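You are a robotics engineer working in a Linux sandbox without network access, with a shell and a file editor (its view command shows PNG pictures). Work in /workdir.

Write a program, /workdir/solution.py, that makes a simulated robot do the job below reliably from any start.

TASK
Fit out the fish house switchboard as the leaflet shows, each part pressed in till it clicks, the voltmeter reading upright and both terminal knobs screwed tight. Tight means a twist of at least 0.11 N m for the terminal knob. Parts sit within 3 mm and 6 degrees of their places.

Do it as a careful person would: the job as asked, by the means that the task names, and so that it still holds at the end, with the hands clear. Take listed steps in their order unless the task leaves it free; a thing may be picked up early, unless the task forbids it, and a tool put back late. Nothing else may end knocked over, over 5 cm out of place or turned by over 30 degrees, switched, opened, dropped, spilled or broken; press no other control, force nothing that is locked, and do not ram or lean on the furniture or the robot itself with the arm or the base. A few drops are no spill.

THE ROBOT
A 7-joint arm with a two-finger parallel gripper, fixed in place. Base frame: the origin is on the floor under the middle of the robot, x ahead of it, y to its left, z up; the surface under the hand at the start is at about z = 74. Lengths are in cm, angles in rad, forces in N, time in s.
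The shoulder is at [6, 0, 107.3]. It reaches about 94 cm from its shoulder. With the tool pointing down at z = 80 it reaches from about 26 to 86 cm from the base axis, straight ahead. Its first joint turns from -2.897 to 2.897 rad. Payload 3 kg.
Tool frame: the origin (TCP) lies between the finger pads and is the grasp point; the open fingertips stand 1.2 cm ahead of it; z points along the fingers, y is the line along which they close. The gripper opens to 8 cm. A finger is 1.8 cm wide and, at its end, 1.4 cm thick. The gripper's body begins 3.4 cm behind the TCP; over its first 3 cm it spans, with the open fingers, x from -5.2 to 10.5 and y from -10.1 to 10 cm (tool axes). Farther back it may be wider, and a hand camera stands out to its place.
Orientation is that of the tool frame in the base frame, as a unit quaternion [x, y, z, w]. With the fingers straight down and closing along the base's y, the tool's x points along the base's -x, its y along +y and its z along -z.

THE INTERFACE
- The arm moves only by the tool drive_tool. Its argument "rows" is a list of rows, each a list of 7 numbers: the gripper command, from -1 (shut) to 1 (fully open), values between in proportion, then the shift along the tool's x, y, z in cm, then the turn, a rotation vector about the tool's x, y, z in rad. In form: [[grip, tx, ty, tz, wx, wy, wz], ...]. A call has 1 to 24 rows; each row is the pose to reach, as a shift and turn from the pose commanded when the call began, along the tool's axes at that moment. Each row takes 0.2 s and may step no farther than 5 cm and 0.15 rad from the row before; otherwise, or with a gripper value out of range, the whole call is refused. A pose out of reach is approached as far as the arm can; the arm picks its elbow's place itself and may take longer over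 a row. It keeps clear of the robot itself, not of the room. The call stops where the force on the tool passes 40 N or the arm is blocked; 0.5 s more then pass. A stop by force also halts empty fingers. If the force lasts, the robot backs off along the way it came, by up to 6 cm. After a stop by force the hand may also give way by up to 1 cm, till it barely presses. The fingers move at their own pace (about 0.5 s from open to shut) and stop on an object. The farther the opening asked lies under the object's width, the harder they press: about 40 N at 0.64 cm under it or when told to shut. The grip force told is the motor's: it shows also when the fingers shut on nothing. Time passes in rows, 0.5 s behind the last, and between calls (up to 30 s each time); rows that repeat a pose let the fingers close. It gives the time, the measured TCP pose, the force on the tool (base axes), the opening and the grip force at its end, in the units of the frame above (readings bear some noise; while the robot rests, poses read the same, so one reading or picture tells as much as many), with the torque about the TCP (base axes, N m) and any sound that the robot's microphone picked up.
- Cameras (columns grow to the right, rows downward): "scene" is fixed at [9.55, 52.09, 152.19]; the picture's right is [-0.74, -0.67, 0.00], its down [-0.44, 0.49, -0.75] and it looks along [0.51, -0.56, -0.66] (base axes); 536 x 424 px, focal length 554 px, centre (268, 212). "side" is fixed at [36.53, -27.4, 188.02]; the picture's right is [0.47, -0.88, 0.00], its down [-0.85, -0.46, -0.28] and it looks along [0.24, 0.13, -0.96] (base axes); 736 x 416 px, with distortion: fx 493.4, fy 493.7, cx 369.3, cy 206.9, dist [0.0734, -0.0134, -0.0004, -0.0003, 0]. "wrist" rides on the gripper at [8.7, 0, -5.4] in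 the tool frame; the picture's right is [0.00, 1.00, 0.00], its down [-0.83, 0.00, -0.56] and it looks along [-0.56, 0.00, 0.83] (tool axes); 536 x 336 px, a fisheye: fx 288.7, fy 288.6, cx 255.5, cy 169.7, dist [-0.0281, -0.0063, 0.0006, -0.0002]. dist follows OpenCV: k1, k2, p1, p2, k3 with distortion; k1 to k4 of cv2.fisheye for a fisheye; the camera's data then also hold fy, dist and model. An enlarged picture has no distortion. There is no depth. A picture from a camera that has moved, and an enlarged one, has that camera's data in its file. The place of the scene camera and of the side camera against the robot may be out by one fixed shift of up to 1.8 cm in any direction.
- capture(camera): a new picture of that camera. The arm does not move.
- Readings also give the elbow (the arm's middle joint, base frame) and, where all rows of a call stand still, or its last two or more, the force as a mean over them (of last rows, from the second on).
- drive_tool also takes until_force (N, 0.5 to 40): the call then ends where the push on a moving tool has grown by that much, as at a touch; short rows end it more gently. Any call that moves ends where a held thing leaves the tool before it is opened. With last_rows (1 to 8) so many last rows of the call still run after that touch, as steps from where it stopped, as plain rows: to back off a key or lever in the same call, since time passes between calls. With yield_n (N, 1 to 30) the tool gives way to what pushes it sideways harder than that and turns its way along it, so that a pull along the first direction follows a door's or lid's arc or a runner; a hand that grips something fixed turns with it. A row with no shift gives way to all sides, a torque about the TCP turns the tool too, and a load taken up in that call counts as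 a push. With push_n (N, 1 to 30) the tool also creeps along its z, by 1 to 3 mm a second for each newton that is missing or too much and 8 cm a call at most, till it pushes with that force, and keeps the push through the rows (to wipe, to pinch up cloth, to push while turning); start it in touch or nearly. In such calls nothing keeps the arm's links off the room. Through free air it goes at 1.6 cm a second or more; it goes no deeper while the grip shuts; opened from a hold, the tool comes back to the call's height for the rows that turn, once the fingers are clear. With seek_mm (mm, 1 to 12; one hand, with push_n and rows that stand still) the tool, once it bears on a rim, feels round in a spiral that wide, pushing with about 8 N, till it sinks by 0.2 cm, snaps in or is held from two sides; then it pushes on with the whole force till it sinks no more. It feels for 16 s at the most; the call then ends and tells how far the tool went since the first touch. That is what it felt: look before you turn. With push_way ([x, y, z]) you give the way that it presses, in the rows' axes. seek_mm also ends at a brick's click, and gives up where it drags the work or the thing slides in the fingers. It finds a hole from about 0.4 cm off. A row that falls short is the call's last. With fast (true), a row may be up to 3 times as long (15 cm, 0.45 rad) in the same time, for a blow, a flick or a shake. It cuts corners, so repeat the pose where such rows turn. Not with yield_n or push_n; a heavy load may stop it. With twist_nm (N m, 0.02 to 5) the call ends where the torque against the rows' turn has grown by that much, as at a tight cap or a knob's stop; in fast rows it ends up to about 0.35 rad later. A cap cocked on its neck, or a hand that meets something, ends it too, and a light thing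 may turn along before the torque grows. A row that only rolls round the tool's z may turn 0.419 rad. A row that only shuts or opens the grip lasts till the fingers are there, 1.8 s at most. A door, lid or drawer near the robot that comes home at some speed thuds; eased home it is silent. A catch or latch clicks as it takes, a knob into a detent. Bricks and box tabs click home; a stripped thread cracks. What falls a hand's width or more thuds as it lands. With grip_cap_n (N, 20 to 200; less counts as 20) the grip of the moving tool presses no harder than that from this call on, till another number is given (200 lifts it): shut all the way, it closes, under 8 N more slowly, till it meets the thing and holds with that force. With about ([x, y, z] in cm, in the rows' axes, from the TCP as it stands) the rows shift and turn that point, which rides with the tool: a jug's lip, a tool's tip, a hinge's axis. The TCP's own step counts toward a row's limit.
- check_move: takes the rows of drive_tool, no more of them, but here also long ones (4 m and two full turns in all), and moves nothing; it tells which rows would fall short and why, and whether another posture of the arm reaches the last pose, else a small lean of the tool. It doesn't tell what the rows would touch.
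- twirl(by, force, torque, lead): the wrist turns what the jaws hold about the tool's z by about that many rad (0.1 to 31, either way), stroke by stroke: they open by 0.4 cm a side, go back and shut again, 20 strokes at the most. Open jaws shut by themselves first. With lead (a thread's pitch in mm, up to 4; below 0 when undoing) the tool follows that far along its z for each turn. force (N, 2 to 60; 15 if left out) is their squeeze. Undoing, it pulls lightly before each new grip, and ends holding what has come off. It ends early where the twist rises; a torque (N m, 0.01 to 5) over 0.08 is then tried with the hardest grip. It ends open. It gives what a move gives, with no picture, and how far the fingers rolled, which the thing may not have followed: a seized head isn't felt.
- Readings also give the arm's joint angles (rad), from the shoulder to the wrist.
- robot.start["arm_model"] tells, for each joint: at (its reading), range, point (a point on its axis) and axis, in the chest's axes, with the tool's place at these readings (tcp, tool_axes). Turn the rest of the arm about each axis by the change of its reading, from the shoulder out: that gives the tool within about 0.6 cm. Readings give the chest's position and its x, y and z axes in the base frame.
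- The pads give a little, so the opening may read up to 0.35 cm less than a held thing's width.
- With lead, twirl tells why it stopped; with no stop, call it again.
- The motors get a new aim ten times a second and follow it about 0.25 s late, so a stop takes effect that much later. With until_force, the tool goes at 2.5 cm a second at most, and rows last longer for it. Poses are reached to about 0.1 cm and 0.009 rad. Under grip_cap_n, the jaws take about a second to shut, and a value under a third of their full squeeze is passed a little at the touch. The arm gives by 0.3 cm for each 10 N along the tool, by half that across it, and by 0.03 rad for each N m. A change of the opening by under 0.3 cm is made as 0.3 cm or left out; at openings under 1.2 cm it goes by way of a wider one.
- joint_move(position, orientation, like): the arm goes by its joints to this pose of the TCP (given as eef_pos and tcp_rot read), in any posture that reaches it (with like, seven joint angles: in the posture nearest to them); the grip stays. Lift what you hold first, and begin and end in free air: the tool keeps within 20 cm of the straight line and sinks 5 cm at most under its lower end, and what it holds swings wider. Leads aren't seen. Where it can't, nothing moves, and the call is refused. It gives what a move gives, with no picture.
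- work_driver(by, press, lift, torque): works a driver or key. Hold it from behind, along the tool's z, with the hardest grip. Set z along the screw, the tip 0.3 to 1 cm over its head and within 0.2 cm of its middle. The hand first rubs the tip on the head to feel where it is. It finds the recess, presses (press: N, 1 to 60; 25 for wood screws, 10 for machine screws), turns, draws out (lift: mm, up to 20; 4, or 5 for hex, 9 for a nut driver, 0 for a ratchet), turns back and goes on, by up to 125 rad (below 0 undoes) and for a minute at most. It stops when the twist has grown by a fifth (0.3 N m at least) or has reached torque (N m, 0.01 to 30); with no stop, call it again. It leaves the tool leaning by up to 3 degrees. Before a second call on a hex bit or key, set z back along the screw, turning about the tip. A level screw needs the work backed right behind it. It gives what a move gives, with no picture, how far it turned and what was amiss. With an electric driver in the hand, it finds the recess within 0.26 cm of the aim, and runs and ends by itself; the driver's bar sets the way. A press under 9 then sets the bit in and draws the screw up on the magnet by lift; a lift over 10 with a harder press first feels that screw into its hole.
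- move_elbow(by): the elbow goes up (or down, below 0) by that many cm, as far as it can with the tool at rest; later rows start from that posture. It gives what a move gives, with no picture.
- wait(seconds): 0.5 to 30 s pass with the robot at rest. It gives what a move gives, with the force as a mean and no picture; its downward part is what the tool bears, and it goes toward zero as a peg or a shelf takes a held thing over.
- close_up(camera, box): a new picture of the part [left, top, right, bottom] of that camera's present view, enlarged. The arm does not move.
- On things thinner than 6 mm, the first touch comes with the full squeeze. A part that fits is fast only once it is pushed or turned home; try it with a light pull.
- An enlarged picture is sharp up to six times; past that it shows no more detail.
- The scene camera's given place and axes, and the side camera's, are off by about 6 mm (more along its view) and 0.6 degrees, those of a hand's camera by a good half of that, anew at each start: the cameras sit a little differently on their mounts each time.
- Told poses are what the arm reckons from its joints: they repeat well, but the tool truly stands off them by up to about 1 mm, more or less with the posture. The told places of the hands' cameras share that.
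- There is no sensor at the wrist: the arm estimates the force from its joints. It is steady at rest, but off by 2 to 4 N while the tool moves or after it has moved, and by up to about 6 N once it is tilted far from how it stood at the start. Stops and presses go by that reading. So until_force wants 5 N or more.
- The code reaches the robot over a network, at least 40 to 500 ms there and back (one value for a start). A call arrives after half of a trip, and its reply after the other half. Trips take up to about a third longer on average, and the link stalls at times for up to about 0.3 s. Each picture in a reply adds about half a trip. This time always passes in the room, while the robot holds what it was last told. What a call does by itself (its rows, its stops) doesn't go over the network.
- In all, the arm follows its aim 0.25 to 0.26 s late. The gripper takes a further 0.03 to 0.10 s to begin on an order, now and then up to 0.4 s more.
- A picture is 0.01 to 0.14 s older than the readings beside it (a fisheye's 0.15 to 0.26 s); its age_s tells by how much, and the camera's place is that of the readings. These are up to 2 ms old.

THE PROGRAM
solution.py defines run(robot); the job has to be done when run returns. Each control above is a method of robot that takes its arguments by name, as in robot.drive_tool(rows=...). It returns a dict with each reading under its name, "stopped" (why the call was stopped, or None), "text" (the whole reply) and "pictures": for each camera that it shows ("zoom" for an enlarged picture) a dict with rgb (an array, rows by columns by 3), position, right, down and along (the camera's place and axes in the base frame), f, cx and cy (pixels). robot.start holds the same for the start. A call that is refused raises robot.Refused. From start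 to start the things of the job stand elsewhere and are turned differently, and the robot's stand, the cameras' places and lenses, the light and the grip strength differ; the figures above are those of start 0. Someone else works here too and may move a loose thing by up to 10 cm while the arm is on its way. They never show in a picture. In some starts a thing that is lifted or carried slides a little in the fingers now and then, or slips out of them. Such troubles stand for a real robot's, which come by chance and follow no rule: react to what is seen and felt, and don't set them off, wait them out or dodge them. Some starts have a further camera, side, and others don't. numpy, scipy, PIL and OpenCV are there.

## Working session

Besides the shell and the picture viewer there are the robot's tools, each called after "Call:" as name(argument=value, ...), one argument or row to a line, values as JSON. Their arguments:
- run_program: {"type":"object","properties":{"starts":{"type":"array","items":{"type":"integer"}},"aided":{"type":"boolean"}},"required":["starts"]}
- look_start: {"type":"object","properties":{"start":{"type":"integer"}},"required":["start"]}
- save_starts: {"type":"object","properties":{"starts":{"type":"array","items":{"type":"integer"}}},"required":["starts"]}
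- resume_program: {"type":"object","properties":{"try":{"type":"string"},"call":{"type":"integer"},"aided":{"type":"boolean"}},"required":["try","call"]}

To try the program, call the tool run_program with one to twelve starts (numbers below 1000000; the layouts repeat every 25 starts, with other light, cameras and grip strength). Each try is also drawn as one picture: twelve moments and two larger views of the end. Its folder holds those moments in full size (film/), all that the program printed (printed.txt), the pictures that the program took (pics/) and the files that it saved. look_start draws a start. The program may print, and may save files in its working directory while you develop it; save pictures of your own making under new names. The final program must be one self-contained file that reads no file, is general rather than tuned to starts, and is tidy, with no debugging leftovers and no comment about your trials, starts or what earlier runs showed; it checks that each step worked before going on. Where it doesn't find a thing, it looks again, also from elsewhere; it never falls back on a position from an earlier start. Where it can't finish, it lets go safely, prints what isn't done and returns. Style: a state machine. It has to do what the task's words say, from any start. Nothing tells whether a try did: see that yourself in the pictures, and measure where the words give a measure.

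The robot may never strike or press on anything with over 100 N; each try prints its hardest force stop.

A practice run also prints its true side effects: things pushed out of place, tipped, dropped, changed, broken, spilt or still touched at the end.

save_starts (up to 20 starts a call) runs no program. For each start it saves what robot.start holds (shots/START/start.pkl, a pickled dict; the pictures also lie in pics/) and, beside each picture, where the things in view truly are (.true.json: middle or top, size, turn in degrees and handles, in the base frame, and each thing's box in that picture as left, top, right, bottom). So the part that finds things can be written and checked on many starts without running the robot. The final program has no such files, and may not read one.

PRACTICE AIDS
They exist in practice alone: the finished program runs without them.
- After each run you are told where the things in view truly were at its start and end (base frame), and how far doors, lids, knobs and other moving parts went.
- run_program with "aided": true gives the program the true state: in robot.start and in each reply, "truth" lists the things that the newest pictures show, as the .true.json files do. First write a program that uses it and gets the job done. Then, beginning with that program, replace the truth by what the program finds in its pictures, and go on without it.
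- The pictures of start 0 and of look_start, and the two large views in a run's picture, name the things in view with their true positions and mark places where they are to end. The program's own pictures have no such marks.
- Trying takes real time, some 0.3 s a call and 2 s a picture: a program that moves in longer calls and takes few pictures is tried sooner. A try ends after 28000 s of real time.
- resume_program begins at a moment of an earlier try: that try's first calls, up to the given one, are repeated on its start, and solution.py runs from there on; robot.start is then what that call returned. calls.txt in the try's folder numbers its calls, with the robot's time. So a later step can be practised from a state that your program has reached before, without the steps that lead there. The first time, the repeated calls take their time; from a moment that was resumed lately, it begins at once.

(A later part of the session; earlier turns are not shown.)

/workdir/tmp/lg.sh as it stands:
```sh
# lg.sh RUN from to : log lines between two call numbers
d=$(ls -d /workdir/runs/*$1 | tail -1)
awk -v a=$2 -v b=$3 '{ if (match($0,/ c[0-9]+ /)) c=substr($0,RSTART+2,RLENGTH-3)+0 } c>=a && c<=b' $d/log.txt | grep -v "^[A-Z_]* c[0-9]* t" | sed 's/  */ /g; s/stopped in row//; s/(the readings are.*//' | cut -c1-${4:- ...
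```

```bash
cd /workdir && cat tmp/dev.sh && sh tmp/dev.sh && wc -l solution.py src/*.py
```

```text
cd /workdir; cat src/*.py exp/dev.py > solution.py; for l in "$@"; do echo "$l" >> solution.py; done; python -m pyflakes solution.py 2>/dev/null | head; python -c "import ast;ast.parse(open('solution.py').read())"
  2250 solution.py
   201 src/a_geom.py
   205 src/b_models.py
   345 src/c_vision.py
   107 src/d_arm.py
   153 src/e_hand.py
   195 src/f_room.py
   181 src/g_finding.py
   268 src/h_planner.py
   123 src/i_scout.py
   370 src/j_job.py
  4398 total
```

Call:
run_program(
  starts=[4,12,20,11,16,23,19,9,7,14],
)

```text
start 4: the program ran to its end; ended at 1731 s after 890 calls; force stops 0; side effects: none; picture: runs/034_start4/film.png
truly, at the start (base frame, cm): flat fuse middle [29.6, -31.2, 74.2], turned -52.0 degrees; flat fuse middle [45.5, -25.8, 74.2], turned 58.0 degrees; flat fuse middle [22.3, -40.5, 74.2], turned -61.0 degrees; flat fuse middle [46.6, -21.5, 74.2], turned 146.0 degrees; flat fuse middle [42.3, -34.4, 74.2], turned 67.0 degrees; flat fuse middle [36.8, -22.7, 74.2], turned -28.0 degrees; fuse cover middle [27.0, -55.5, 75.2], turned 149.0 degrees; cube relay middle [50.4, -16.9, 75.4], turned -81.0 degrees; cube relay middle [83.0, -23.7, 75.4], turned -135.0 degrees; rocker switch middle [78.5, -2.5, 75.2], turned -144.0 degrees; rocker switch middle [79.9, -16.4, 75.2], turned 41.0 degrees; rocker switch middle [75.4, 13.2, 75.2], turned 170.0 degrees; voltmeter middle [64.0, -2.6, 75.8], turned -135.0 degrees; usb charger middle [88.7, -2.4, 75.8], turned -177.0 degrees; power outlet middle [54.4, -6.3, 75.8], turned -156.0 degrees; dome lamp middle [74.5, -10.8, 75.7], turned -103.0 degrees
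truly, at the end (base frame, cm): flat fuse middle [52.0, -34.3, 79.9], turned -135.0 degrees; flat fuse middle [53.8, -36.2, 79.9], turned -135.0 degrees; flat fuse middle [50.1, -32.5, 79.9], turned -135.0 degrees; flat fuse middle [55.5, -34.4, 79.9], turned -135.0 degrees; flat fuse middle [51.9, -30.7, 79.9], turned -135.0 degrees; flat fuse middle [53.7, -32.6, 79.9], turned -135.0 degrees; fuse cover middle [52.8, -33.5, 80.0], turned -135.0 degrees; cube relay middle [69.7, -20.9, 80.3], turned -135.0 degrees; cube relay middle [65.6, -24.9, 80.3], turned -135.0 degrees; rocker switch middle [65.4, -16.7, 78.1], turned -135.0 degrees; rocker switch middle [61.4, -20.7, 78.1], turned 45.0 degrees; rocker switch middle [57.4, -24.7, 78.1], turned 45.0 degrees; voltmeter middle [73.7, -25.0, 77.7], turned -135.0 degrees; usb charger middle [69.7, -29.0, 77.7], turned -135.0 degrees; power outlet middle [65.7, -33.0, 77.7], turned -156.0 degrees; dome lamp middle [61.6, -28.9, 78.2], turned -146.0 degrees
3[1]3[2]2[3]3[4]4[5]2[6]1[7]1[8]2[9]1[10]2[11]1[12]3[13]2[14]3[15]3[16]3[17]2[18]
calls 890 pics 98 t 1731.2 cpu 58 real 1344

start 12: the program ran to its end; ended at 768 s after 573 calls; force stops 1, the hardest at 40 N; side effects: none; picture: runs/034_start12/film.png
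truly, at the start (base frame, cm): flat fuse middle [58.4, -20.3, 74.2], turned 125.0 degrees; flat fuse middle [68.3, -20.4, 74.2], turned 102.0 degrees; flat fuse middle [79.5, -9.4, 74.2], turned 114.0 degrees; flat fuse middle [48.9, -42.0, 74.2], turned 46.0 degrees; flat fuse middle [46.9, -9.3, 74.2], turned -109.0 degrees; flat fuse middle [74.4, -38.0, 74.2], turned -73.0 degrees; fuse cover middle [71.7, -28.3, 75.2], turned -165.0 degrees; cube relay middle [43.0, 7.6, 75.4], turned -40.0 degrees; cube relay middle [51.9, 8.4, 75.4], turned -89.0 degrees; rocker switch middle [37.4, 22.9, 75.2], turned -34.0 degrees; rocker switch middle [63.5, 29.4, 75.2], turned 150.0 degrees; rocker switch middle [44.9, 0.1, 75.2], turned -115.0 degrees; voltmeter middle [90.1, 27.5, 75.8], turned 91.0 degrees; usb charger middle [62.5, 18.8, 75.8], turned 3.0 degrees; power outlet middle [78.2, -3.2, 75.8], turned 154.0 degrees; dome lamp middle [68.3, 41.4, 75.7], turned 101.0 degrees
truly, at the end (base frame, cm): flat fuse middle [61.0, -12.6, 79.9], turned -90.0 degrees; flat fuse middle [63.6, -12.6, 79.9], turned -90.0 degrees; flat fuse middle [51.0, 29.9, 74.2], turned 174.0 degrees; flat fuse middle [63.6, -10.1, 79.9], turned -90.0 degrees; flat fuse middle [58.4, -10.1, 80.0], turned -90.0 degrees; flat fuse middle [61.0, -10.1, 79.9], turned -90.0 degrees; fuse cover middle [71.7, -28.3, 75.2], turned -165.0 degrees; cube relay middle [43.0, 7.6, 75.4], turned -40.0 degrees; cube relay middle [51.9, 8.4, 75.4], turned -89.0 degrees; rocker switch middle [37.4, 22.9, 75.2], turned -34.0 degrees; rocker switch middle [63.5, 29.4, 75.2], turned 150.0 degrees; rocker switch middle [44.9, 0.1, 75.2], turned -115.0 degrees; voltmeter middle [90.1, 27.5, 75.8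], turned 91.0 degrees; usb charger middle [62.5, 18.8, 75.8], turned 3.0 degrees; power outlet middle [78.2, -3.2, 75.8], turned 154.0 degrees; dome lamp middle [68.3, 41.4, 75.7], turned 101.0 degrees
3[1]3[2]2[3]3[4]3[5]14CHOOSE>FINISH@571 NF . . . . . . . . . . . .
calls 573 pics 85 t 767.6 cpu 56 real 649

start 20: the program ran to its end; ended at 431 s after 333 calls; force stops 0; side effects: none; picture: runs/034_start20/film.png
truly, at the start (base frame, cm): flat fuse middle [81.2, 10.0, 74.2], turned -8.0 degrees; flat fuse middle [78.7, 4.9, 74.2], turned 20.0 degrees; flat fuse middle [45.6, -1.3, 74.2], turned 10.0 degrees; flat fuse middle [47.2, 18.4, 74.2], turned 141.0 degrees; flat fuse middle [52.9, 10.6, 74.2], turned 95.0 degrees; flat fuse middle [83.8, 24.0, 74.2], turned 4.0 degrees; fuse cover middle [77.2, -21.5, 75.2], turned 34.0 degrees; cube relay middle [58.6, 60.5, 75.4], turned -81.0 degrees; cube relay middle [82.9, 33.2, 75.4], turned -3.0 degrees; rocker switch middle [51.9, 24.2, 75.2], turned -82.0 degrees; rocker switch middle [65.3, 56.8, 75.2], turned 24.0 degrees; rocker switch middle [59.0, 66.0, 75.2], turned -111.0 degrees; voltmeter middle [44.0, 29.6, 75.8], turned -25.0 degrees; usb charger middle [57.0, 41.5, 75.8], turned -126.0 degrees; power outlet middle [57.1, 48.1, 75.8], turned -109.0 degrees; dome lamp middle [73.4, 45.5, 75.7], turned 154.0 degrees
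truly, at the end (base frame, cm): flat fuse middle [81.2, 10.0, 74.2], turned -8.0 degrees; flat fuse middle [76.1, 3.0, 74.2], turned 21.0 degrees; flat fuse middle [45.6, -1.3, 74.2], turned 10.0 degrees; flat fuse middle [68.6, 15.0, 79.9], turned -90.0 degrees; flat fuse middle [52.9, 10.6, 74.2], turned 95.0 degrees; flat fuse middle [83.8, 24.0, 74.2], turned 4.0 degrees; fuse cover middle [77.2, -21.5, 75.2], turned 34.0 degrees; cube relay middle [58.6, 60.5, 75.4], turned -81.0 degrees; cube relay middle [82.9, 33.2, 75.4], turned -3.0 degrees; rocker switch middle [51.9, 24.2, 75.2], turned -82.0 degrees; rocker switch middle [65.3, 56.8, 75.2], turned 24.0 degrees; rocker switch middle [59.0, 66.0, 75.2], turned -111.0 degrees; voltmeter middle [44.0, 29.6, 75.8], turned -25.0 degrees; usb charger middle [57.0, 41.5, 75.8], turned -126.0 degrees; power outlet middle [57.1, 48.1, 75.8], turned -109.0 degrees; dome lamp middle [73.4, 45.5, 75.7], turned 154.0 degrees
3[1]14CHOOSE>FINISH@331 NF . . . . . . . . . . . . . . . .
calls 333 pics 49 t 430.7 cpu 41 real 412

start 11: the program ran to its end; ended at 711 s after 552 calls; force stops 0; side effects: none; picture: runs/034_start11/film.png
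truly, at the start (base frame, cm): flat fuse middle [77.4, -35.1, 74.2], turned 28.0 degrees; flat fuse middle [50.4, 4.8, 74.2], turned 2.0 degrees; flat fuse middle [48.9, 12.2, 74.2], turned -8.0 degrees; flat fuse middle [78.3, -1.6, 74.2], turned -136.0 degrees; flat fuse middle [49.4, -8.9, 74.2], turned 79.0 degrees; flat fuse middle [68.8, -20.9, 74.2], turned -15.0 degrees; fuse cover middle [66.5, -31.6, 75.2], turned 71.0 degrees; cube relay middle [55.9, 40.9, 75.4], turned -45.0 degrees; cube relay middle [60.0, 23.5, 75.4], turned -79.0 degrees; rocker switch middle [71.9, 41.4, 75.2], turned 165.0 degrees; rocker switch middle [66.0, 23.0, 75.2], turned 82.0 degrees; rocker switch middle [41.5, 14.8, 75.2], turned 76.0 degrees; voltmeter middle [87.3, 31.9, 75.8], turned -79.0 degrees; usb charger middle [77.9, 15.8, 75.8], turned -56.0 degrees; power outlet middle [77.2, 8.9, 75.8], turned -126.0 degrees; dome lamp middle [80.3, 30.2, 75.7], turned -22.0 degrees
truly, at the end (base frame, cm): flat fuse middle [63.6, -10.1, 79.9], turned -90.0 degrees; flat fuse middle [63.6, -12.5, 80.0], turned -90.0 degrees; flat fuse middle [48.9, 12.2, 74.2], turned -8.0 degrees; flat fuse middle [78.3, -1.6, 74.2], turned -136.0 degrees; flat fuse middle [49.4, -8.9, 74.2], turned 79.0 degrees; flat fuse middle [63.0, -38.0, 74.2], turned -14.0 degrees; fuse cover middle [66.5, -31.6, 75.2], turned 71.0 degrees; cube relay middle [55.9, 40.9, 75.4], turned -45.0 degrees; cube relay middle [60.0, 23.5, 75.4], turned -79.0 degrees; rocker switch middle [71.9, 41.4, 75.2], turned 165.0 degrees; rocker switch middle [66.0, 23.0, 75.2], turned 82.0 degrees; rocker switch middle [41.5, 14.8, 75.2], turned 76.0 degrees; voltmeter middle [87.3, 31.9, 75.8], turned -79.0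 degrees; usb charger middle [77.9, 15.8, 75.8], turned -56.0 degrees; power outlet middle [77.2, 8.9, 75.8], turned -126.0 degrees; dome lamp middle [80.3, 30.2, 75.7], turned -22.0 degrees
10SET_DOWN>RECOVER@221 RECOVER>SURVEY@221 2[1]3[2]14CHOOSE>FINISH@550 NF . . . . . . . . . . . . . . .
calls 552 pics 78 t 711.3 cpu 65 real 609

start 16: the program ran to its end; ended at 1631 s after 952 calls; force stops 1, the hardest at 40 N; side effects: none; picture: runs/034_start16/film.png
truly, at the start (base frame, cm): flat fuse middle [43.9, -3.1, 74.2], turned 56.0 degrees; flat fuse middle [80.4, -2.4, 74.2], turned -128.0 degrees; flat fuse middle [49.6, -8.7, 74.2], turned -139.0 degrees; flat fuse middle [76.9, -12.6, 74.2], turned 180.0 degrees; flat fuse middle [82.8, -38.3, 74.2], turned 162.0 degrees; flat fuse middle [65.2, -28.6, 74.2], turned -74.0 degrees; fuse cover middle [74.2, -27.7, 75.2], turned 115.0 degrees; cube relay middle [61.0, 29.4, 75.4], turned 124.0 degrees; cube relay middle [84.4, 34.9, 75.4], turned 59.0 degrees; rocker switch middle [86.4, 25.9, 75.2], turned 106.0 degrees; rocker switch middle [68.3, 25.1, 75.2], turned 1.0 degrees; rocker switch middle [69.7, 32.4, 75.2], turned 73.0 degrees; voltmeter middle [37.4, 34.5, 75.8], turned 156.0 degrees; usb charger middle [48.7, 10.0, 75.8], turned -64.0 degrees; power outlet middle [66.8, 38.4, 75.8], turned 39.0 degrees; dome lamp middle [79.0, 14.8, 75.7], turned 123.0 degrees
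truly, at the end (base frame, cm): flat fuse middle [63.6, -10.1, 79.9], turned -90.0 degrees; flat fuse middle [63.6, -12.6, 79.9], turned -90.0 degrees; flat fuse middle [58.4, -12.6, 79.9], turned -90.0 degrees; flat fuse middle [61.0, -12.6, 79.9], turned -90.0 degrees; flat fuse middle [58.4, -10.1, 79.9], turned -90.0 degrees; flat fuse middle [61.0, -10.1, 80.0], turned -90.0 degrees; fuse cover middle [61.0, -11.3, 80.0], turned 90.0 degrees; cube relay middle [64.0, 9.5, 80.3], turned -90.0 degrees; cube relay middle [64.0, 3.8, 80.3], turned -90.0 degrees; rocker switch middle [58.0, 9.5, 78.1], turned 90.0 degrees; rocker switch middle [58.0, 3.8, 78.1], turned -90.0 degrees; rocker switch middle [58.0, -1.9, 78.1], turned 90.0 degrees; voltmeter middle [69.8, 9.5, 77.7], turned -90.0 degrees; usb charger middle [69.8, 3.8, 77.7], turned -90.0 degrees; power outlet middle [69.8, -1.9, 77.7], turned -5.0 degrees; dome lamp middle [64.0, -1.9, 78.2], turned 147.0 degrees
3[1]3[2]3[3]3[4]3[5]3[6]1[7]1[8]2[9]1[10]2[11]1[12]3[13]3[14]3[15]3[16]3[17]2[18]
calls 952 pics 124 t 1631.0 cpu 68 real 1307

start 23: the program ran to its end; ended at 377 s after 274 calls; force stops 0; side effects: none; picture: runs/034_start23/film.png
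truly, at the start (base frame, cm): flat fuse middle [58.3, -58.6, 74.2], turned 72.0 degrees; flat fuse middle [35.7, -39.7, 74.2], turned -72.0 degrees; flat fuse middle [38.9, -78.1, 74.2], turned -159.0 degrees; flat fuse middle [72.2, -42.2, 74.2], turned 20.0 degrees; flat fuse middle [45.6, -53.9, 74.2], turned 159.0 degrees; flat fuse middle [42.5, -62.2, 74.2], turned 90.0 degrees; fuse cover middle [50.5, -65.8, 75.2], turned 5.0 degrees; cube relay middle [75.8, -7.0, 75.4], turned 104.0 degrees; cube relay middle [48.3, -17.3, 75.4], turned -153.0 degrees; rocker switch middle [45.2, -29.4, 75.2], turned 64.0 degrees; rocker switch middle [79.7, -19.0, 75.2], turned 130.0 degrees; rocker switch middle [71.5, -18.2, 75.2], turned -73.0 degrees; voltmeter middle [87.5, -8.2, 75.8], turned -46.0 degrees; usb charger middle [55.3, -9.0, 75.8], turned 143.0 degrees; power outlet middle [88.6, -24.7, 75.8], turned 121.0 degrees; dome lamp middle [77.9, -30.2, 75.7], turned 75.0 degrees
truly, at the end (base frame, cm): flat fuse middle [58.3, -58.6, 74.2], turned 72.0 degrees; flat fuse middle [35.7, -39.7, 74.2], turned -72.0 degrees; flat fuse middle [38.9, -78.1, 74.2], turned -159.0 degrees; flat fuse middle [63.0, 0.7, 74.2], turned 96.0 degrees; flat fuse middle [45.6, -53.9, 74.2], turned 159.0 degrees; flat fuse middle [42.5, -62.2, 74.2], turned 90.0 degrees; fuse cover middle [50.5, -65.8, 75.2], turned 5.0 degrees; cube relay middle [75.8, -7.0, 75.4], turned 104.0 degrees; cube relay middle [48.3, -17.3, 75.4], turned -153.0 degrees; rocker switch middle [45.2, -29.4, 75.2], turned 64.0 degrees; rocker switch middle [79.7, -19.0, 75.2], turned 130.0 degrees; rocker switch middle [71.5, -18.2, 75.2], turned -73.0 degrees; voltmeter middle [87.5, -8.2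, 75.8], turned -46.0 degrees; usb charger middle [55.3, -9.0, 75.8], turned 143.0 degrees; power outlet middle [88.6, -24.7, 75.8], turned 121.0 degrees; dome lamp middle [77.9, -30.2, 75.7], turned 75.0 degrees
13CHOOSE>FINISH@272 NF . . . . . . . . . . . . . . . . .
calls 274 pics 50 t 377.1 cpu 40 real 369

start 19: the program ran to its end; ended at 467 s after 319 calls; force stops 2, the hardest at 40 N; side effects: none; picture: runs/034_start19/film.png
truly, at the start (base frame, cm): flat fuse middle [55.6, 28.8, 74.2], turned 60.0 degrees; flat fuse middle [71.3, 4.1, 74.2], turned -53.0 degrees; flat fuse middle [68.1, -3.8, 74.2], turned 109.0 degrees; flat fuse middle [48.4, -11.9, 74.2], turned -23.0 degrees; flat fuse middle [50.3, 26.2, 74.2], turned 33.0 degrees; flat fuse middle [50.0, 20.1, 74.2], turned 61.0 degrees; fuse cover middle [84.3, 4.8, 75.2], turned -34.0 degrees; cube relay middle [40.4, 40.1, 75.4], turned 121.0 degrees; cube relay middle [46.3, 64.3, 75.4], turned -129.0 degrees; rocker switch middle [57.4, 47.1, 75.2], turned 109.0 degrees; rocker switch middle [48.0, 56.2, 75.2], turned 63.0 degrees; rocker switch middle [57.1, 23.5, 75.2], turned 165.0 degrees; voltmeter middle [85.0, 32.1, 75.8], turned 23.0 degrees; usb charger middle [73.0, 51.1, 75.8], turned -140.0 degrees; power outlet middle [60.0, 66.9, 75.8], turned -151.0 degrees; dome lamp middle [63.1, 54.8, 75.7], turned 90.0 degrees
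truly, at the end (base frame, cm): flat fuse middle [55.6, 28.8, 74.2], turned 60.0 degrees; flat fuse middle [71.3, 4.1, 74.2], turned -53.0 degrees; flat fuse middle [68.1, -3.8, 74.2], turned 109.0 degrees; flat fuse middle [68.6, 20.0, 79.9], turned -90.0 degrees; flat fuse middle [44.0, 32.1, 74.2], turned 33.0 degrees; flat fuse middle [50.0, 20.1, 74.2], turned 61.0 degrees; fuse cover middle [84.3, 4.8, 75.2], turned -34.0 degrees; cube relay middle [40.4, 40.1, 75.4], turned 121.0 degrees; cube relay middle [46.3, 64.3, 75.4], turned -129.0 degrees; rocker switch middle [57.4, 47.1, 75.2], turned 109.0 degrees; rocker switch middle [48.0, 56.2, 75.2], turned 63.0 degrees; rocker switch middle [57.1, 23.5, 75.2], turned 165.0 degrees; voltmeter middle [85.0, 32.1, 75.8], turned 23.0 degrees; usb charger middle [73.0, 51.1, 75.8], turned -140.0 degrees; power outlet middle [60.0, 66.9, 75.8], turned -151.0 degrees; dome lamp middle [63.1, 54.8, 75.7], turned 90.0 degrees
2[1]14CHOOSE>FINISH@317 NF . . . . . . . . . . . . . . . .
calls 319 pics 48 t 467.2 cpu 41 real 423

start 9: the program ran to its end; ended at 691 s after 585 calls; force stops 1, the hardest at 40 N; side effects: none; picture: runs/034_start9/film.png
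truly, at the start (base frame, cm): flat fuse middle [62.8, -53.7, 74.2], turned 152.0 degrees; flat fuse middle [68.8, -43.7, 74.2], turned 54.0 degrees; flat fuse middle [52.7, -27.9, 74.2], turned -154.0 degrees; flat fuse middle [42.1, -41.1, 74.2], turned -105.0 degrees; flat fuse middle [39.9, -17.1, 74.2], turned -85.0 degrees; flat fuse middle [80.9, -10.4, 74.2], turned 145.0 degrees; fuse cover middle [76.8, -37.6, 75.2], turned -36.0 degrees; cube relay middle [56.0, 10.2, 75.4], turned -104.0 degrees; cube relay middle [80.5, 23.7, 75.4], turned -77.0 degrees; rocker switch middle [53.3, 23.6, 75.2], turned 140.0 degrees; rocker switch middle [40.0, -6.1, 75.2], turned -115.0 degrees; rocker switch middle [44.0, -11.9, 75.2], turned 117.0 degrees; voltmeter middle [50.4, 14.1, 75.8], turned 75.0 degrees; usb charger middle [68.8, 8.3, 75.8], turned 109.0 degrees; power outlet middle [49.7, -2.3, 75.8], turned 63.0 degrees; dome lamp middle [63.6, 18.6, 75.7], turned -145.0 degrees
truly, at the end (base frame, cm): flat fuse middle [61.0, -22.5, 79.9], turned 90.0 degrees; flat fuse middle [58.4, -20.0, 79.9], turned 90.0 degrees; flat fuse middle [61.0, -20.1, 79.9], turned 90.0 degrees; flat fuse middle [63.6, -20.1, 79.9], turned 90.0 degrees; flat fuse middle [63.6, -22.6, 79.9], turned 90.0 degrees; flat fuse middle [67.0, 27.9, 74.2], turned 174.0 degrees; fuse cover middle [76.8, -37.6, 75.2], turned -36.0 degrees; cube relay middle [56.0, 10.2, 75.4], turned -104.0 degrees; cube relay middle [80.5, 23.7, 75.4], turned -77.0 degrees; rocker switch middle [53.3, 23.6, 75.2], turned 140.0 degrees; rocker switch middle [40.0, -6.1, 75.2], turned -115.0 degrees; rocker switch middle [44.0, -11.9, 75.2], turned 117.0 degrees; voltmeter middle [50.4, 14.1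, 75.8], turned 75.0 degrees; usb charger middle [68.8, 8.3, 75.8], turned 109.0 degrees; power outlet middle [49.7, -2.3, 75.8], turned 63.0 degrees; dome lamp middle [63.6, 18.6, 75.7], turned -145.0 degrees
3[1]3[2]3[3]3[4]3[5]14CHOOSE>FINISH@581 NF . . . . . . . . . . . .
calls 583 pics 72 t 690.9 cpu 42 real 594

start 7: the program ran to its end; ended at 1596 s after 852 calls; force stops 2, the hardest at 40 N; side effects: none; picture: runs/034_start7/film.png
truly, at the start (base frame, cm): flat fuse middle [75.9, -27.6, 74.2], turned 24.0 degrees; flat fuse middle [69.1, -25.5, 74.2], turned -154.0 degrees; flat fuse middle [43.0, -13.9, 74.2], turned 52.0 degrees; flat fuse middle [72.4, -44.9, 74.2], turned 47.0 degrees; flat fuse middle [75.6, -33.3, 74.2], turned 129.0 degrees; flat fuse middle [64.2, -25.1, 74.2], turned 130.0 degrees; fuse cover middle [44.2, -23.6, 75.2], turned 58.0 degrees; cube relay middle [51.4, -14.3, 75.4], turned -40.0 degrees; cube relay middle [72.2, 44.7, 75.4], turned 98.0 degrees; rocker switch middle [52.6, 24.8, 75.2], turned -126.0 degrees; rocker switch middle [44.9, 3.6, 75.2], turned -77.0 degrees; rocker switch middle [52.1, -4.3, 75.2], turned 140.0 degrees; voltmeter middle [59.0, 26.9, 75.8], turned -169.0 degrees; usb charger middle [43.1, 10.5, 75.8], turned -50.0 degrees; power outlet middle [73.9, 34.3, 75.8], turned -78.0 degrees; dome lamp middle [36.5, 29.0, 75.7], turned -123.0 degrees
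truly, at the end (base frame, cm): flat fuse middle [63.6, -10.1, 79.9], turned 90.0 degrees; flat fuse middle [58.4, -10.1, 79.9], turned 90.0 degrees; flat fuse middle [58.4, -12.6, 79.9], turned 90.0 degrees; flat fuse middle [61.0, -12.6, 79.9], turned 90.0 degrees; flat fuse middle [63.6, -12.6, 79.9], turned 90.0 degrees; flat fuse middle [61.0, -10.1, 79.9], turned 90.0 degrees; fuse cover middle [61.0, -11.3, 80.0], turned 90.0 degrees; cube relay middle [64.0, 3.8, 80.3], turned -90.0 degrees; cube relay middle [64.0, 9.5, 80.4], turned 90.0 degrees; rocker switch middle [58.0, 9.5, 78.1], turned -90.0 degrees; rocker switch middle [58.0, 3.8, 78.1], turned -90.0 degrees; rocker switch middle [58.0, -1.9, 78.1], turned 90.0 degrees; voltmeter middle [69.8, 9.5, 77.7], turned -90.0 degrees; usb charger middle [69.8, 3.8, 77.7], turned -90.0 degrees; power outlet middle [69.8, -1.9, 77.7], turned -124.0 degrees; dome lamp middle [64.0, -1.9, 78.2], turned -137.0 degrees
3[1]3[2]3[3]3[4]3[5]3[6]2[7]1[8]1[9]1[10]2[11]1[12]2[13]2[14]3[15]2[16]2[17]3[18]
calls 851 pics 100 t 1595.6 cpu 57 real 1216

start 14: the program ran to its end; ended at 1448 s after 870 calls; force stops 1, the hardest at 40 N; side effects: none; picture: runs/034_start14/film.png
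truly, at the start (base frame, cm): flat fuse middle [78.6, 13.8, 74.2], turned -66.0 degrees; flat fuse middle [35.7, -11.3, 74.2], turned 147.0 degrees; flat fuse middle [37.9, 4.0, 74.2], turned 101.0 degrees; flat fuse middle [77.7, 8.0, 74.2], turned -34.0 degrees; flat fuse middle [62.5, -8.8, 74.2], turned 2.0 degrees; flat fuse middle [78.6, -15.2, 74.2], turned 121.0 degrees; fuse cover middle [68.6, -27.5, 75.2], turned -121.0 degrees; cube relay middle [39.6, 16.9, 75.4], turned 150.0 degrees; cube relay middle [46.7, 31.7, 75.4], turned -111.0 degrees; rocker switch middle [50.4, 41.1, 75.2], turned -35.0 degrees; rocker switch middle [77.3, 46.9, 75.2], turned -179.0 degrees; rocker switch middle [58.6, 37.0, 75.2], turned -81.0 degrees; voltmeter middle [66.7, 33.5, 75.8], turned 90.0 degrees; usb charger middle [53.7, 51.3, 75.8], turned 16.0 degrees; power outlet middle [74.0, 52.5, 75.8], turned -16.0 degrees; dome lamp middle [77.5, 31.0, 75.7], turned -33.0 degrees
truly, at the end (base frame, cm): flat fuse middle [61.0, 2.5, 79.9], turned -90.0 degrees; flat fuse middle [63.6, 2.5, 79.9], turned -90.0 degrees; flat fuse middle [58.4, 2.4, 79.9], turned -90.0 degrees; flat fuse middle [63.6, 4.9, 79.9], turned -90.0 degrees; flat fuse middle [58.4, 5.0, 79.9], turned -90.0 degrees; flat fuse middle [61.0, 4.9, 79.9], turned -90.0 degrees; fuse cover middle [61.0, 3.7, 80.0], turned -90.0 degrees; cube relay middle [64.0, 24.5, 80.3], turned 90.0 degrees; cube relay middle [64.0, 18.8, 80.3], turned 90.0 degrees; rocker switch middle [58.0, 24.5, 78.1], turned -90.0 degrees; rocker switch middle [58.0, 18.8, 78.1], turned 90.0 degrees; rocker switch middle [58.0, 13.1, 78.1], turned -90.0 degrees; voltmeter middle [69.8, 24.5, 77.7], turned -90.0 degrees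; usb charger middle [69.8, 18.8, 77.7], turned -90.0 degrees; power outlet middle [69.8, 13.1, 77.7], turned -14.0 degrees; dome lamp middle [64.0, 13.1, 78.2], turned -77.0 degrees
3[1]2[2]3[3]3[4]3[5]3[6]1[7]2[8]1[9]1[10]1[11]2[12]4[13]2[14]3[15]2[16]3[17]2[18]
calls 869 pics 97 t 1447.4 cpu 51 real 1173
```

```bash
cd /workdir; sh tmp/lg.sh 034_start23 0 140 170 | grep -v "^c[0-9]* *drive" | head -120
```

```text
 c1 t1 swing at [ 42.99 -0.03 106.02] err [-0.01 -0.04 0.02] q [ 0. -0.4 -0. 2.5 -0. 1.2 0. ] dq 0.01 w 8.0 
 c3 look v0
 board fit [-0.2 -0.1 0.04] -2.01 0.06 len 357 [31.19 11.83 78.24]
 c4 t6 swing at [ 34.31 -23.75 106. ] err [-0.03 0.02 0. ] q [-0.7 -0.4 -0. 2.5 -0. 1.2 0. ] dq 0.02 w 8.0 
 c6 look v1
 board fit [-0.08 0.17 0.08] 3.47 0.96 len 350 [ 58.34 -39.19 78.28]
 c7 t11 swing at [ 63.06 -40. 89.83] err [-0.01 0.03 0. ] q [-0.8 0.9 0. 1.3 0.8 1.4 0.9] dq 0.03 w 8.0 
 c9 look v2 [ 63.25 -34.2 78.28] 17
 c10 t15 swing at [ 47.79 -48.29 94.87] err [0.03 0. 0. ] q [-0.8 0.4 -0. 1.8 0. 0.9 -0. ] dq 0.03 w 8.0 
 c12 look v3 [ 53.43 -44.18 78.29] 17
 c13 t19 swing at [ 49.38 -48.43 94.86] err [-0.02 -0.02 -0.01] q [-0.8 0.4 -0. 1.8 0. 0.9 1.6] dq 0.03 w 8.0 
 c15 look v4 [ 53.43 -44.18 78.29] 17
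 c16 t23 swing at [ 63.14 -39.97 89.82] err [ 0.07 0.06 -0.01] q [-0.8 0.9 0. 1.3 0.8 1.5 0.9] dq 0.00 w 8.0 
 c18 look v5 [ 63.25 -34.2 78.28] 17
 cal [-0.29 -0.01 0.03 0.06 -0.12 0.48] [ 57.96 -39.62 78.22] -135.04 0.94
 cal [-0.29 -0.01 0.03 0.05 -0.12 0.48] [ 57.96 -39.62 78.22] -135.04 0.95
 c19 t28 swing at [ 61.65 -44.35 101.62] err [-0.04 -0.02 0.06] q [-0.7 0.6 -0. 1.4 0. 1.2 -0. ] dq 0.01 w 8.0 
 c21 look v6
 leaflet (array([-5.95, 20.89, -4.24]), np.float64(0.3))
 c22 look v7 [ 45.82 -53.31 75.02] 3
 recognise at [ 45.82 -53.31 75.02] -> yellow fuse [ 45.54 -53.9 74.25] sl89 y68
 c23 look v8 [ 71.55 -20.32 75.02] 3
 recognise at [ 71.55 -20.32 75.02] -> None
 c24 look v9 [ 43.02 -61.62 75.02] 3
 recognise at [ 43.02 -61.62 75.02] -> blue fuse [ 42.44 -62.14 74.25] sl89 y1
 c25 look v10 [ 50.21 -65.93 75.02] 7.586190763534976
 recognise at [ 50.21 -65.93 75.02] -> fuse cover [ 50.51 -65.77 75.21] sl0 y5
 c26 look v11 [ 78.48 -29.94 75.02] 4.615437664122268
 recognise at [ 78.48 -29.94 75.02] -> lamp [ 77.85 -30.25 75.76] sl81 y-105
 c27 look v12 [ 58.52 -58.34 75.02] 3
 recognise at [ 58.52 -58.34 75.02] -> red fuse [ 58.25 -58.62 74.25] sl89 y-18
 c28 look v13 [ 72.06 -42.51 75.02] 3
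 recognise at [ 72.06 -42.51 75.02] -> red fuse [ 72.21 -42.24 74.25] sl89 y-70
 c29 look v14 [ 64.31 -70.29 75.02] 8.399512580794447
 recognise at [ 64.31 -70.29 75.02] -> None
 c30 t45 swing at [ 38.85 -64.69 101.54] err [-0.07 -0.08 -0.02] q [-1.1 0.6 0. 1.3 -0. 1.2 -0. ] dq 0.01 w 8.0 
 c32 look v15
 c33 look v16 [ 32.37 -52.64 75.82] 9
 rack fit [ 0.1 0.38 -0. ] 0.96 0.77 len 34 [ 32.46 -52.26 75.81]
 c34 look v17 [ 23.53 -62.32 75.02] 3
 recognise at [ 23.53 -62.32 75.02] -> black knob [ 23.59 -62.31 74.91] sl0 y-21
 c35 look v18 [ 32.24 -57.96 75.02] 3.1665560168607962
 recognise at [ 32.24 -57.96 75.02] -> None
 c36 look v19 [ 24.4 -69.47 75.02] 3
 recognise at [ 24.4 -69.47 75.02] -> red knob [ 24.36 -69.5 74.91] sl0 y-13
 c37 look v20 [ 38.78 -77.38 75.02] 3
 recognise at [ 38.78 -77.38 75.02] -> blue fuse [ 38.95 -78.13 74.25] sl89 y111
 c38 t55 swing at [ 22.08 -54.19 101.64] err [-0.01 0.01 0.03] q [-1.3 0.4 -0. 1.7 0. 1.5 -0. ] dq 0.04 w 8.0 
 c40 look v21
 c41 look v22 [ 32.46 -52.26 75.81] 9
 rack fit [ 0.1 -0.09 -0.01] -0.05 0.93 len 65 [ 32.56 -52.36 75.8 ]
 c42 look v23 [ 45.57 -29.32 75.02] 4.396318733429744
 recognise at [ 45.57 -29.32 75.02] -> green rocker [ 45.31 -29.36 75.22] sl83 y-116
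 c43 look v24 [ 35.32 -39.95 75.02] 3
 recognise at [ 35.32 -39.95 75.02] -> yellow fuse [ 35.73 -39.68 74.25] sl89 y-162
 c44 t63 swing at [ 48.5 -28.55 101.6 ] err [-0.02 0.08 -0.01] q [-0.6 0.2 0. 1.9 -0. 1.5 0. ] dq 0.02 w 8.0 
 c46 look v25
 c47 look v26 [ 32.56 -52.36 75.8 ] 9
 rack fit [-0.05 0.07 -0.01] -0.05 0.93 len 65 [ 32.51 -52.28 75.8 ]
 c48 look v27 [ 48.7 -16.77 75.02] 3.9687038543320123
 recognise at [ 48.7 -16.77 75.02] -> relay [ 48.27 -17.31 75.42] sl90 y27
 c49 look v28 [56.03 -8.05 75.02] 4.376399199120824
 recognise at [56.03 -8.05 75.02] -> USB charger [55.33 -9.01 75.82] sl0 y-36
 c50 t72 swing at [ 72.85 -2.35 101.53] err [ 0.02 0.01 -0.07] q [-0. 0.8 0. 1. -0. 1.8 0. ] dq 0.01 w 8.0 
 c52 look v29
 c53 look v30 [ 71.55 -18.23 75.02] 3.907095003128007
 recognise at [ 71.55 -18.23 75.02] -> red rocker [ 71.53 -18.24 75.21] sl83 y107
 c54 look v31 [76.27 -7.57 75.02] 3.7005097488360272
 recognise at [76.27 -7.57 75.02] -> relay [75.84 -6.98 75.42] sl90 y-76
 c55 look v32 [86.34 -7.88 75.02] 3
 recognise at [86.34 -7.88 75.02] -> voltmeter [87.51 -8.26 75.82] sl0 y-46
 c56 t82 swing at [ 87.02 -17.92 101.61] err [ 0.02 -0.01 -0.04] q [-0.1 1.1 0.1 0.5 -0.4 1.4 -1.9] dq 0.06 w 8.0 
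 c58 look v33
 c59 look v34 [ 88.57 -24.78 75.02] 3.5409851240899273
 recognise at [ 88.57 -24.78 75.02] -> power outlet [ 88.6 -24.72 75.81] sl0 y0
 c60 look v35 [ 79.57 -19.05 75.02] 3.972270913398186
 recognise at [ 79.57 -19.05 75.02] -> blue rocker [ 79.65 -18.99 75.22] sl83 y-50
 >> 0 red fuse [ 72.21 -42.24 74.25] sl89 y-70 -> bench [62.66 0.73 74.21] tilt 0 width None
 c61 t90 rows 1 at [ 86.97 -17.92 101.66] err [-0.03 -0.01 0.01] 0.1 F [ 0.5 -0.1 0.9] w 3.65 
 c62 t92 swing at [ 72.17 -42.24 82.4 ] err [-0.04 0. -0.02] q [-0.6 1.1 0. 1. -0. 1.1 -2.7] dq 0.02 w 3.65 
 c63 t93 rows 1 at [ 72.17 -42.22 80.36] err [-0.04 0.02 -0.06] 0.1 F [ 0.6 -0.7 0.7] w 3.65 
 c65 look v36 [ 72.21 -42.24 74.25] 2.8596323032349593
 look_again red fuse [ 72.21 -42.24 74.25] sl89 y-70 -> red fuse [ 72.27 -42.23 74.25] sl89 y-70 0.87
 c66 t96 rows 1 at [ 72.28 -42.19 80.35] err [ 0.01 0.04 -0.07] 0.3 F [ 0.1 -0.6 0.3] w 3.65 
 c67 t98 rows 5u at [ 72.29 -42.2 75.5 ] err [0.02 0.03 0.04] 0.3 F [ 1. -0.4 1.8] w 3.65 
 c68 t100 rows 2 at [ 72.3 -42.18 75.25] err [0.03 0.05 0.24] 0.3 F [-1.5 1.3 5.5] w 3.65 
 c69 t100 rows 1 at [ 72.3 -42.18 75.25] err [ 0.03 0.05 -0.02] 0.3 F [-0.1 0.1 1.8] w 3.65 
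 c70 t102 rows 1 at [ 72.3 -42.18 75.25] err [ 0.03 0.05 -0.02] 0.3 F [ 0.1 -0.1 1.3] w 1.73 
 c71 t103 rows 2 at [ 72.31 -42.22 81.15] err [0.04 0.01 0.03] 0.3 F [-0.1 -0.1 -0.1] w 1.73 
 c72 t106 swing at [62.89 0.76 81.09] err [-0.02 0.03 -0.03] q [-0. 0.5 0. 2.1 -0. 0.5 -3.2] dq 0.05 w 1.7 
 c73 t109 rows 6u at [62.92 0.74 75.46] err [ 0.01 0.01 -0.02] 0.3 F [ 0.6 -0.1 1.7] w 1.7 
 c74 t111 rows 3 at [62.97 0.76 75.35] err [0.06 0.03 0.42] 0.3 F [-1.1 0.6 10.2] w 1.7 M [ 0.14 0. -0.25] 
 c75 t112 rows 1 at [62.97 0.75 75.36] err [ 0. -0.01 0.01] 0.2 F [0.3 0.5 2.8] w 1.7 
 c76 t113 rows 1 at [62.97 0.75 75.36] err [ 0. -0.01 0.01] 0.3 F [0.5 0.5 2. ] w 3.6 
 c77 t114 rows 1 at [62.92 0.77 78. ] err [-0.05 0.01 -0.08] 0.2 F [ 0.5 0.6 -0.6] w 3.6 
 >> 0 red fuse [62.95 0.68 74.22] sl89 y-10 -> bench [62.66 0.73 74.21] tilt 0 width 1.88
 c78 t116 rows 1 at [62.97 0.71 80.08] err [ 0. -0.05 0. ] 0.3 F [ 0.6 0.4 -0.7] w 3.2 
 c79 t117 swing at [63.66 0.55 80.41] err [ 0.02 0. -0.01] q [ 0. 0.5 -0. 2.1 0. 0.5 -3. ] dq 0.01 w 3.2 
 c81 look v37 [62.95 0.68 74.22] 2.8596323032349593
 look_again red fuse [62.95 0.68 74.22] sl89 y-10 -> red fuse [63.16 0.81 74.22] sl89 y5 0.97
 >> 0 red fuse [63.16 0.81 74.22] sl89 y5 -> bench [62.66 0.65 74.21] tilt 0 width 1.88
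 c82 t121 swing at [63.86 0.91 80.42] err [-0.01 0.04 0. ] q [-0. 0.5 0.1 2.1 -0.1 0.5 -3.2] dq 0.06 w 3.2 
 c84 look v38 [63.16 0.81 74.22] 2.8596323032349593
 look_again red fuse [63.16 0.81 74.22] sl89 y5 -> red fuse [63.15 0.79 74.21] sl89 y5 0.96
 c85 t124 rows 1 at [63.87 0.91 80.43] err [0.01 0.06 0.01] 0.3 F [ 0.3 -1. 0.8] w 3.2 
 c86 t126 rows 5u at [63.82 0.87 75.38] err [-0.04 0.02 -0.05] 0.3 F [0.8 0. 1.9] w 3.2 
 c87 t127 rows 2 at [63.84 0.87 75.24] err [-0.02 0.02 0.26] 0.2 F [-0.7 -0.3 6.8] w 3.2 
 c88 t128 rows 1 at [63.84 0.86 75.24] err [-0.02 0.01 -0.02] 0.2 F [ 1.2 -0.2 2. ] w 3.2 
 c89 t130 rows 1 at [63.83 0.87 75.25] err [-0.03 0.02 -0.01] 0.2 F [ 1.1 -0.1 1.7] w 1.8 
 c90 t131 rows 2 at [63.85 0.86 81.09] err [-0.01 0.01 -0.04] 0.2 F [ 0.1 -0.3 0.2] w 1.8 
 c91 t132 swing at [63.63 0.71 81.11] err [ 0. -0.02 -0.02] q [-0. 0.5 0.1 2.1 -0.1 0.5 -3.2] dq 0.06 w 1.8 
 c92 t135 rows 6u at [63.67 0.75 75.55] err [0.04 0.02 0.06] 0.1 F [ 0.7 -0.4 0.1] w 1.8 
 c93 t136 rows 3 at [63.68 0.75 75.23] err [0.05 0.02 0.29] 0.0 F [-1.1 -0.3 7.8] w 1.8 
 c94 t137 rows 1 at [63.68 0.75 75.23] err [0. 0. 0.] 0.0 F [0.9 0. 1. ] w 1.8 
 c95 t138 rows 1 at [63.68 0.75 75.23] err [0. 0. 0.] 0.0 F [ 0.8 -0.1 0.7] w 3.2 
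 c96 t139 rows 1 at [63.65 0.74 77.99] err [-0.03 -0.01 0.03] 0.1 F [ 1.1 -0.2 -1.1] w 3.2 
 >> 0 red fuse [62.95 0.68 74.22] sl89 y5 -> bench [62.66 0.65 74.21] tilt 0 width 1.88
 c97 t141 rows 1 at [63.61 0.77 79.86] err [-0.07 0.02 -0.1 ] 0.0 F [0.9 0.1 0.2] w 3.2 
 c98 t142 swing at [63.61 0.75 80.4 ] err [-0.04 0.01 -0.02] q [-0. 0.5 0.1 2.1 -0.1 0.5 -3.2] dq 0.06 w 3.2 
 c100 look v39 [62.95 0.68 74.22] 2.8596323032349593
```

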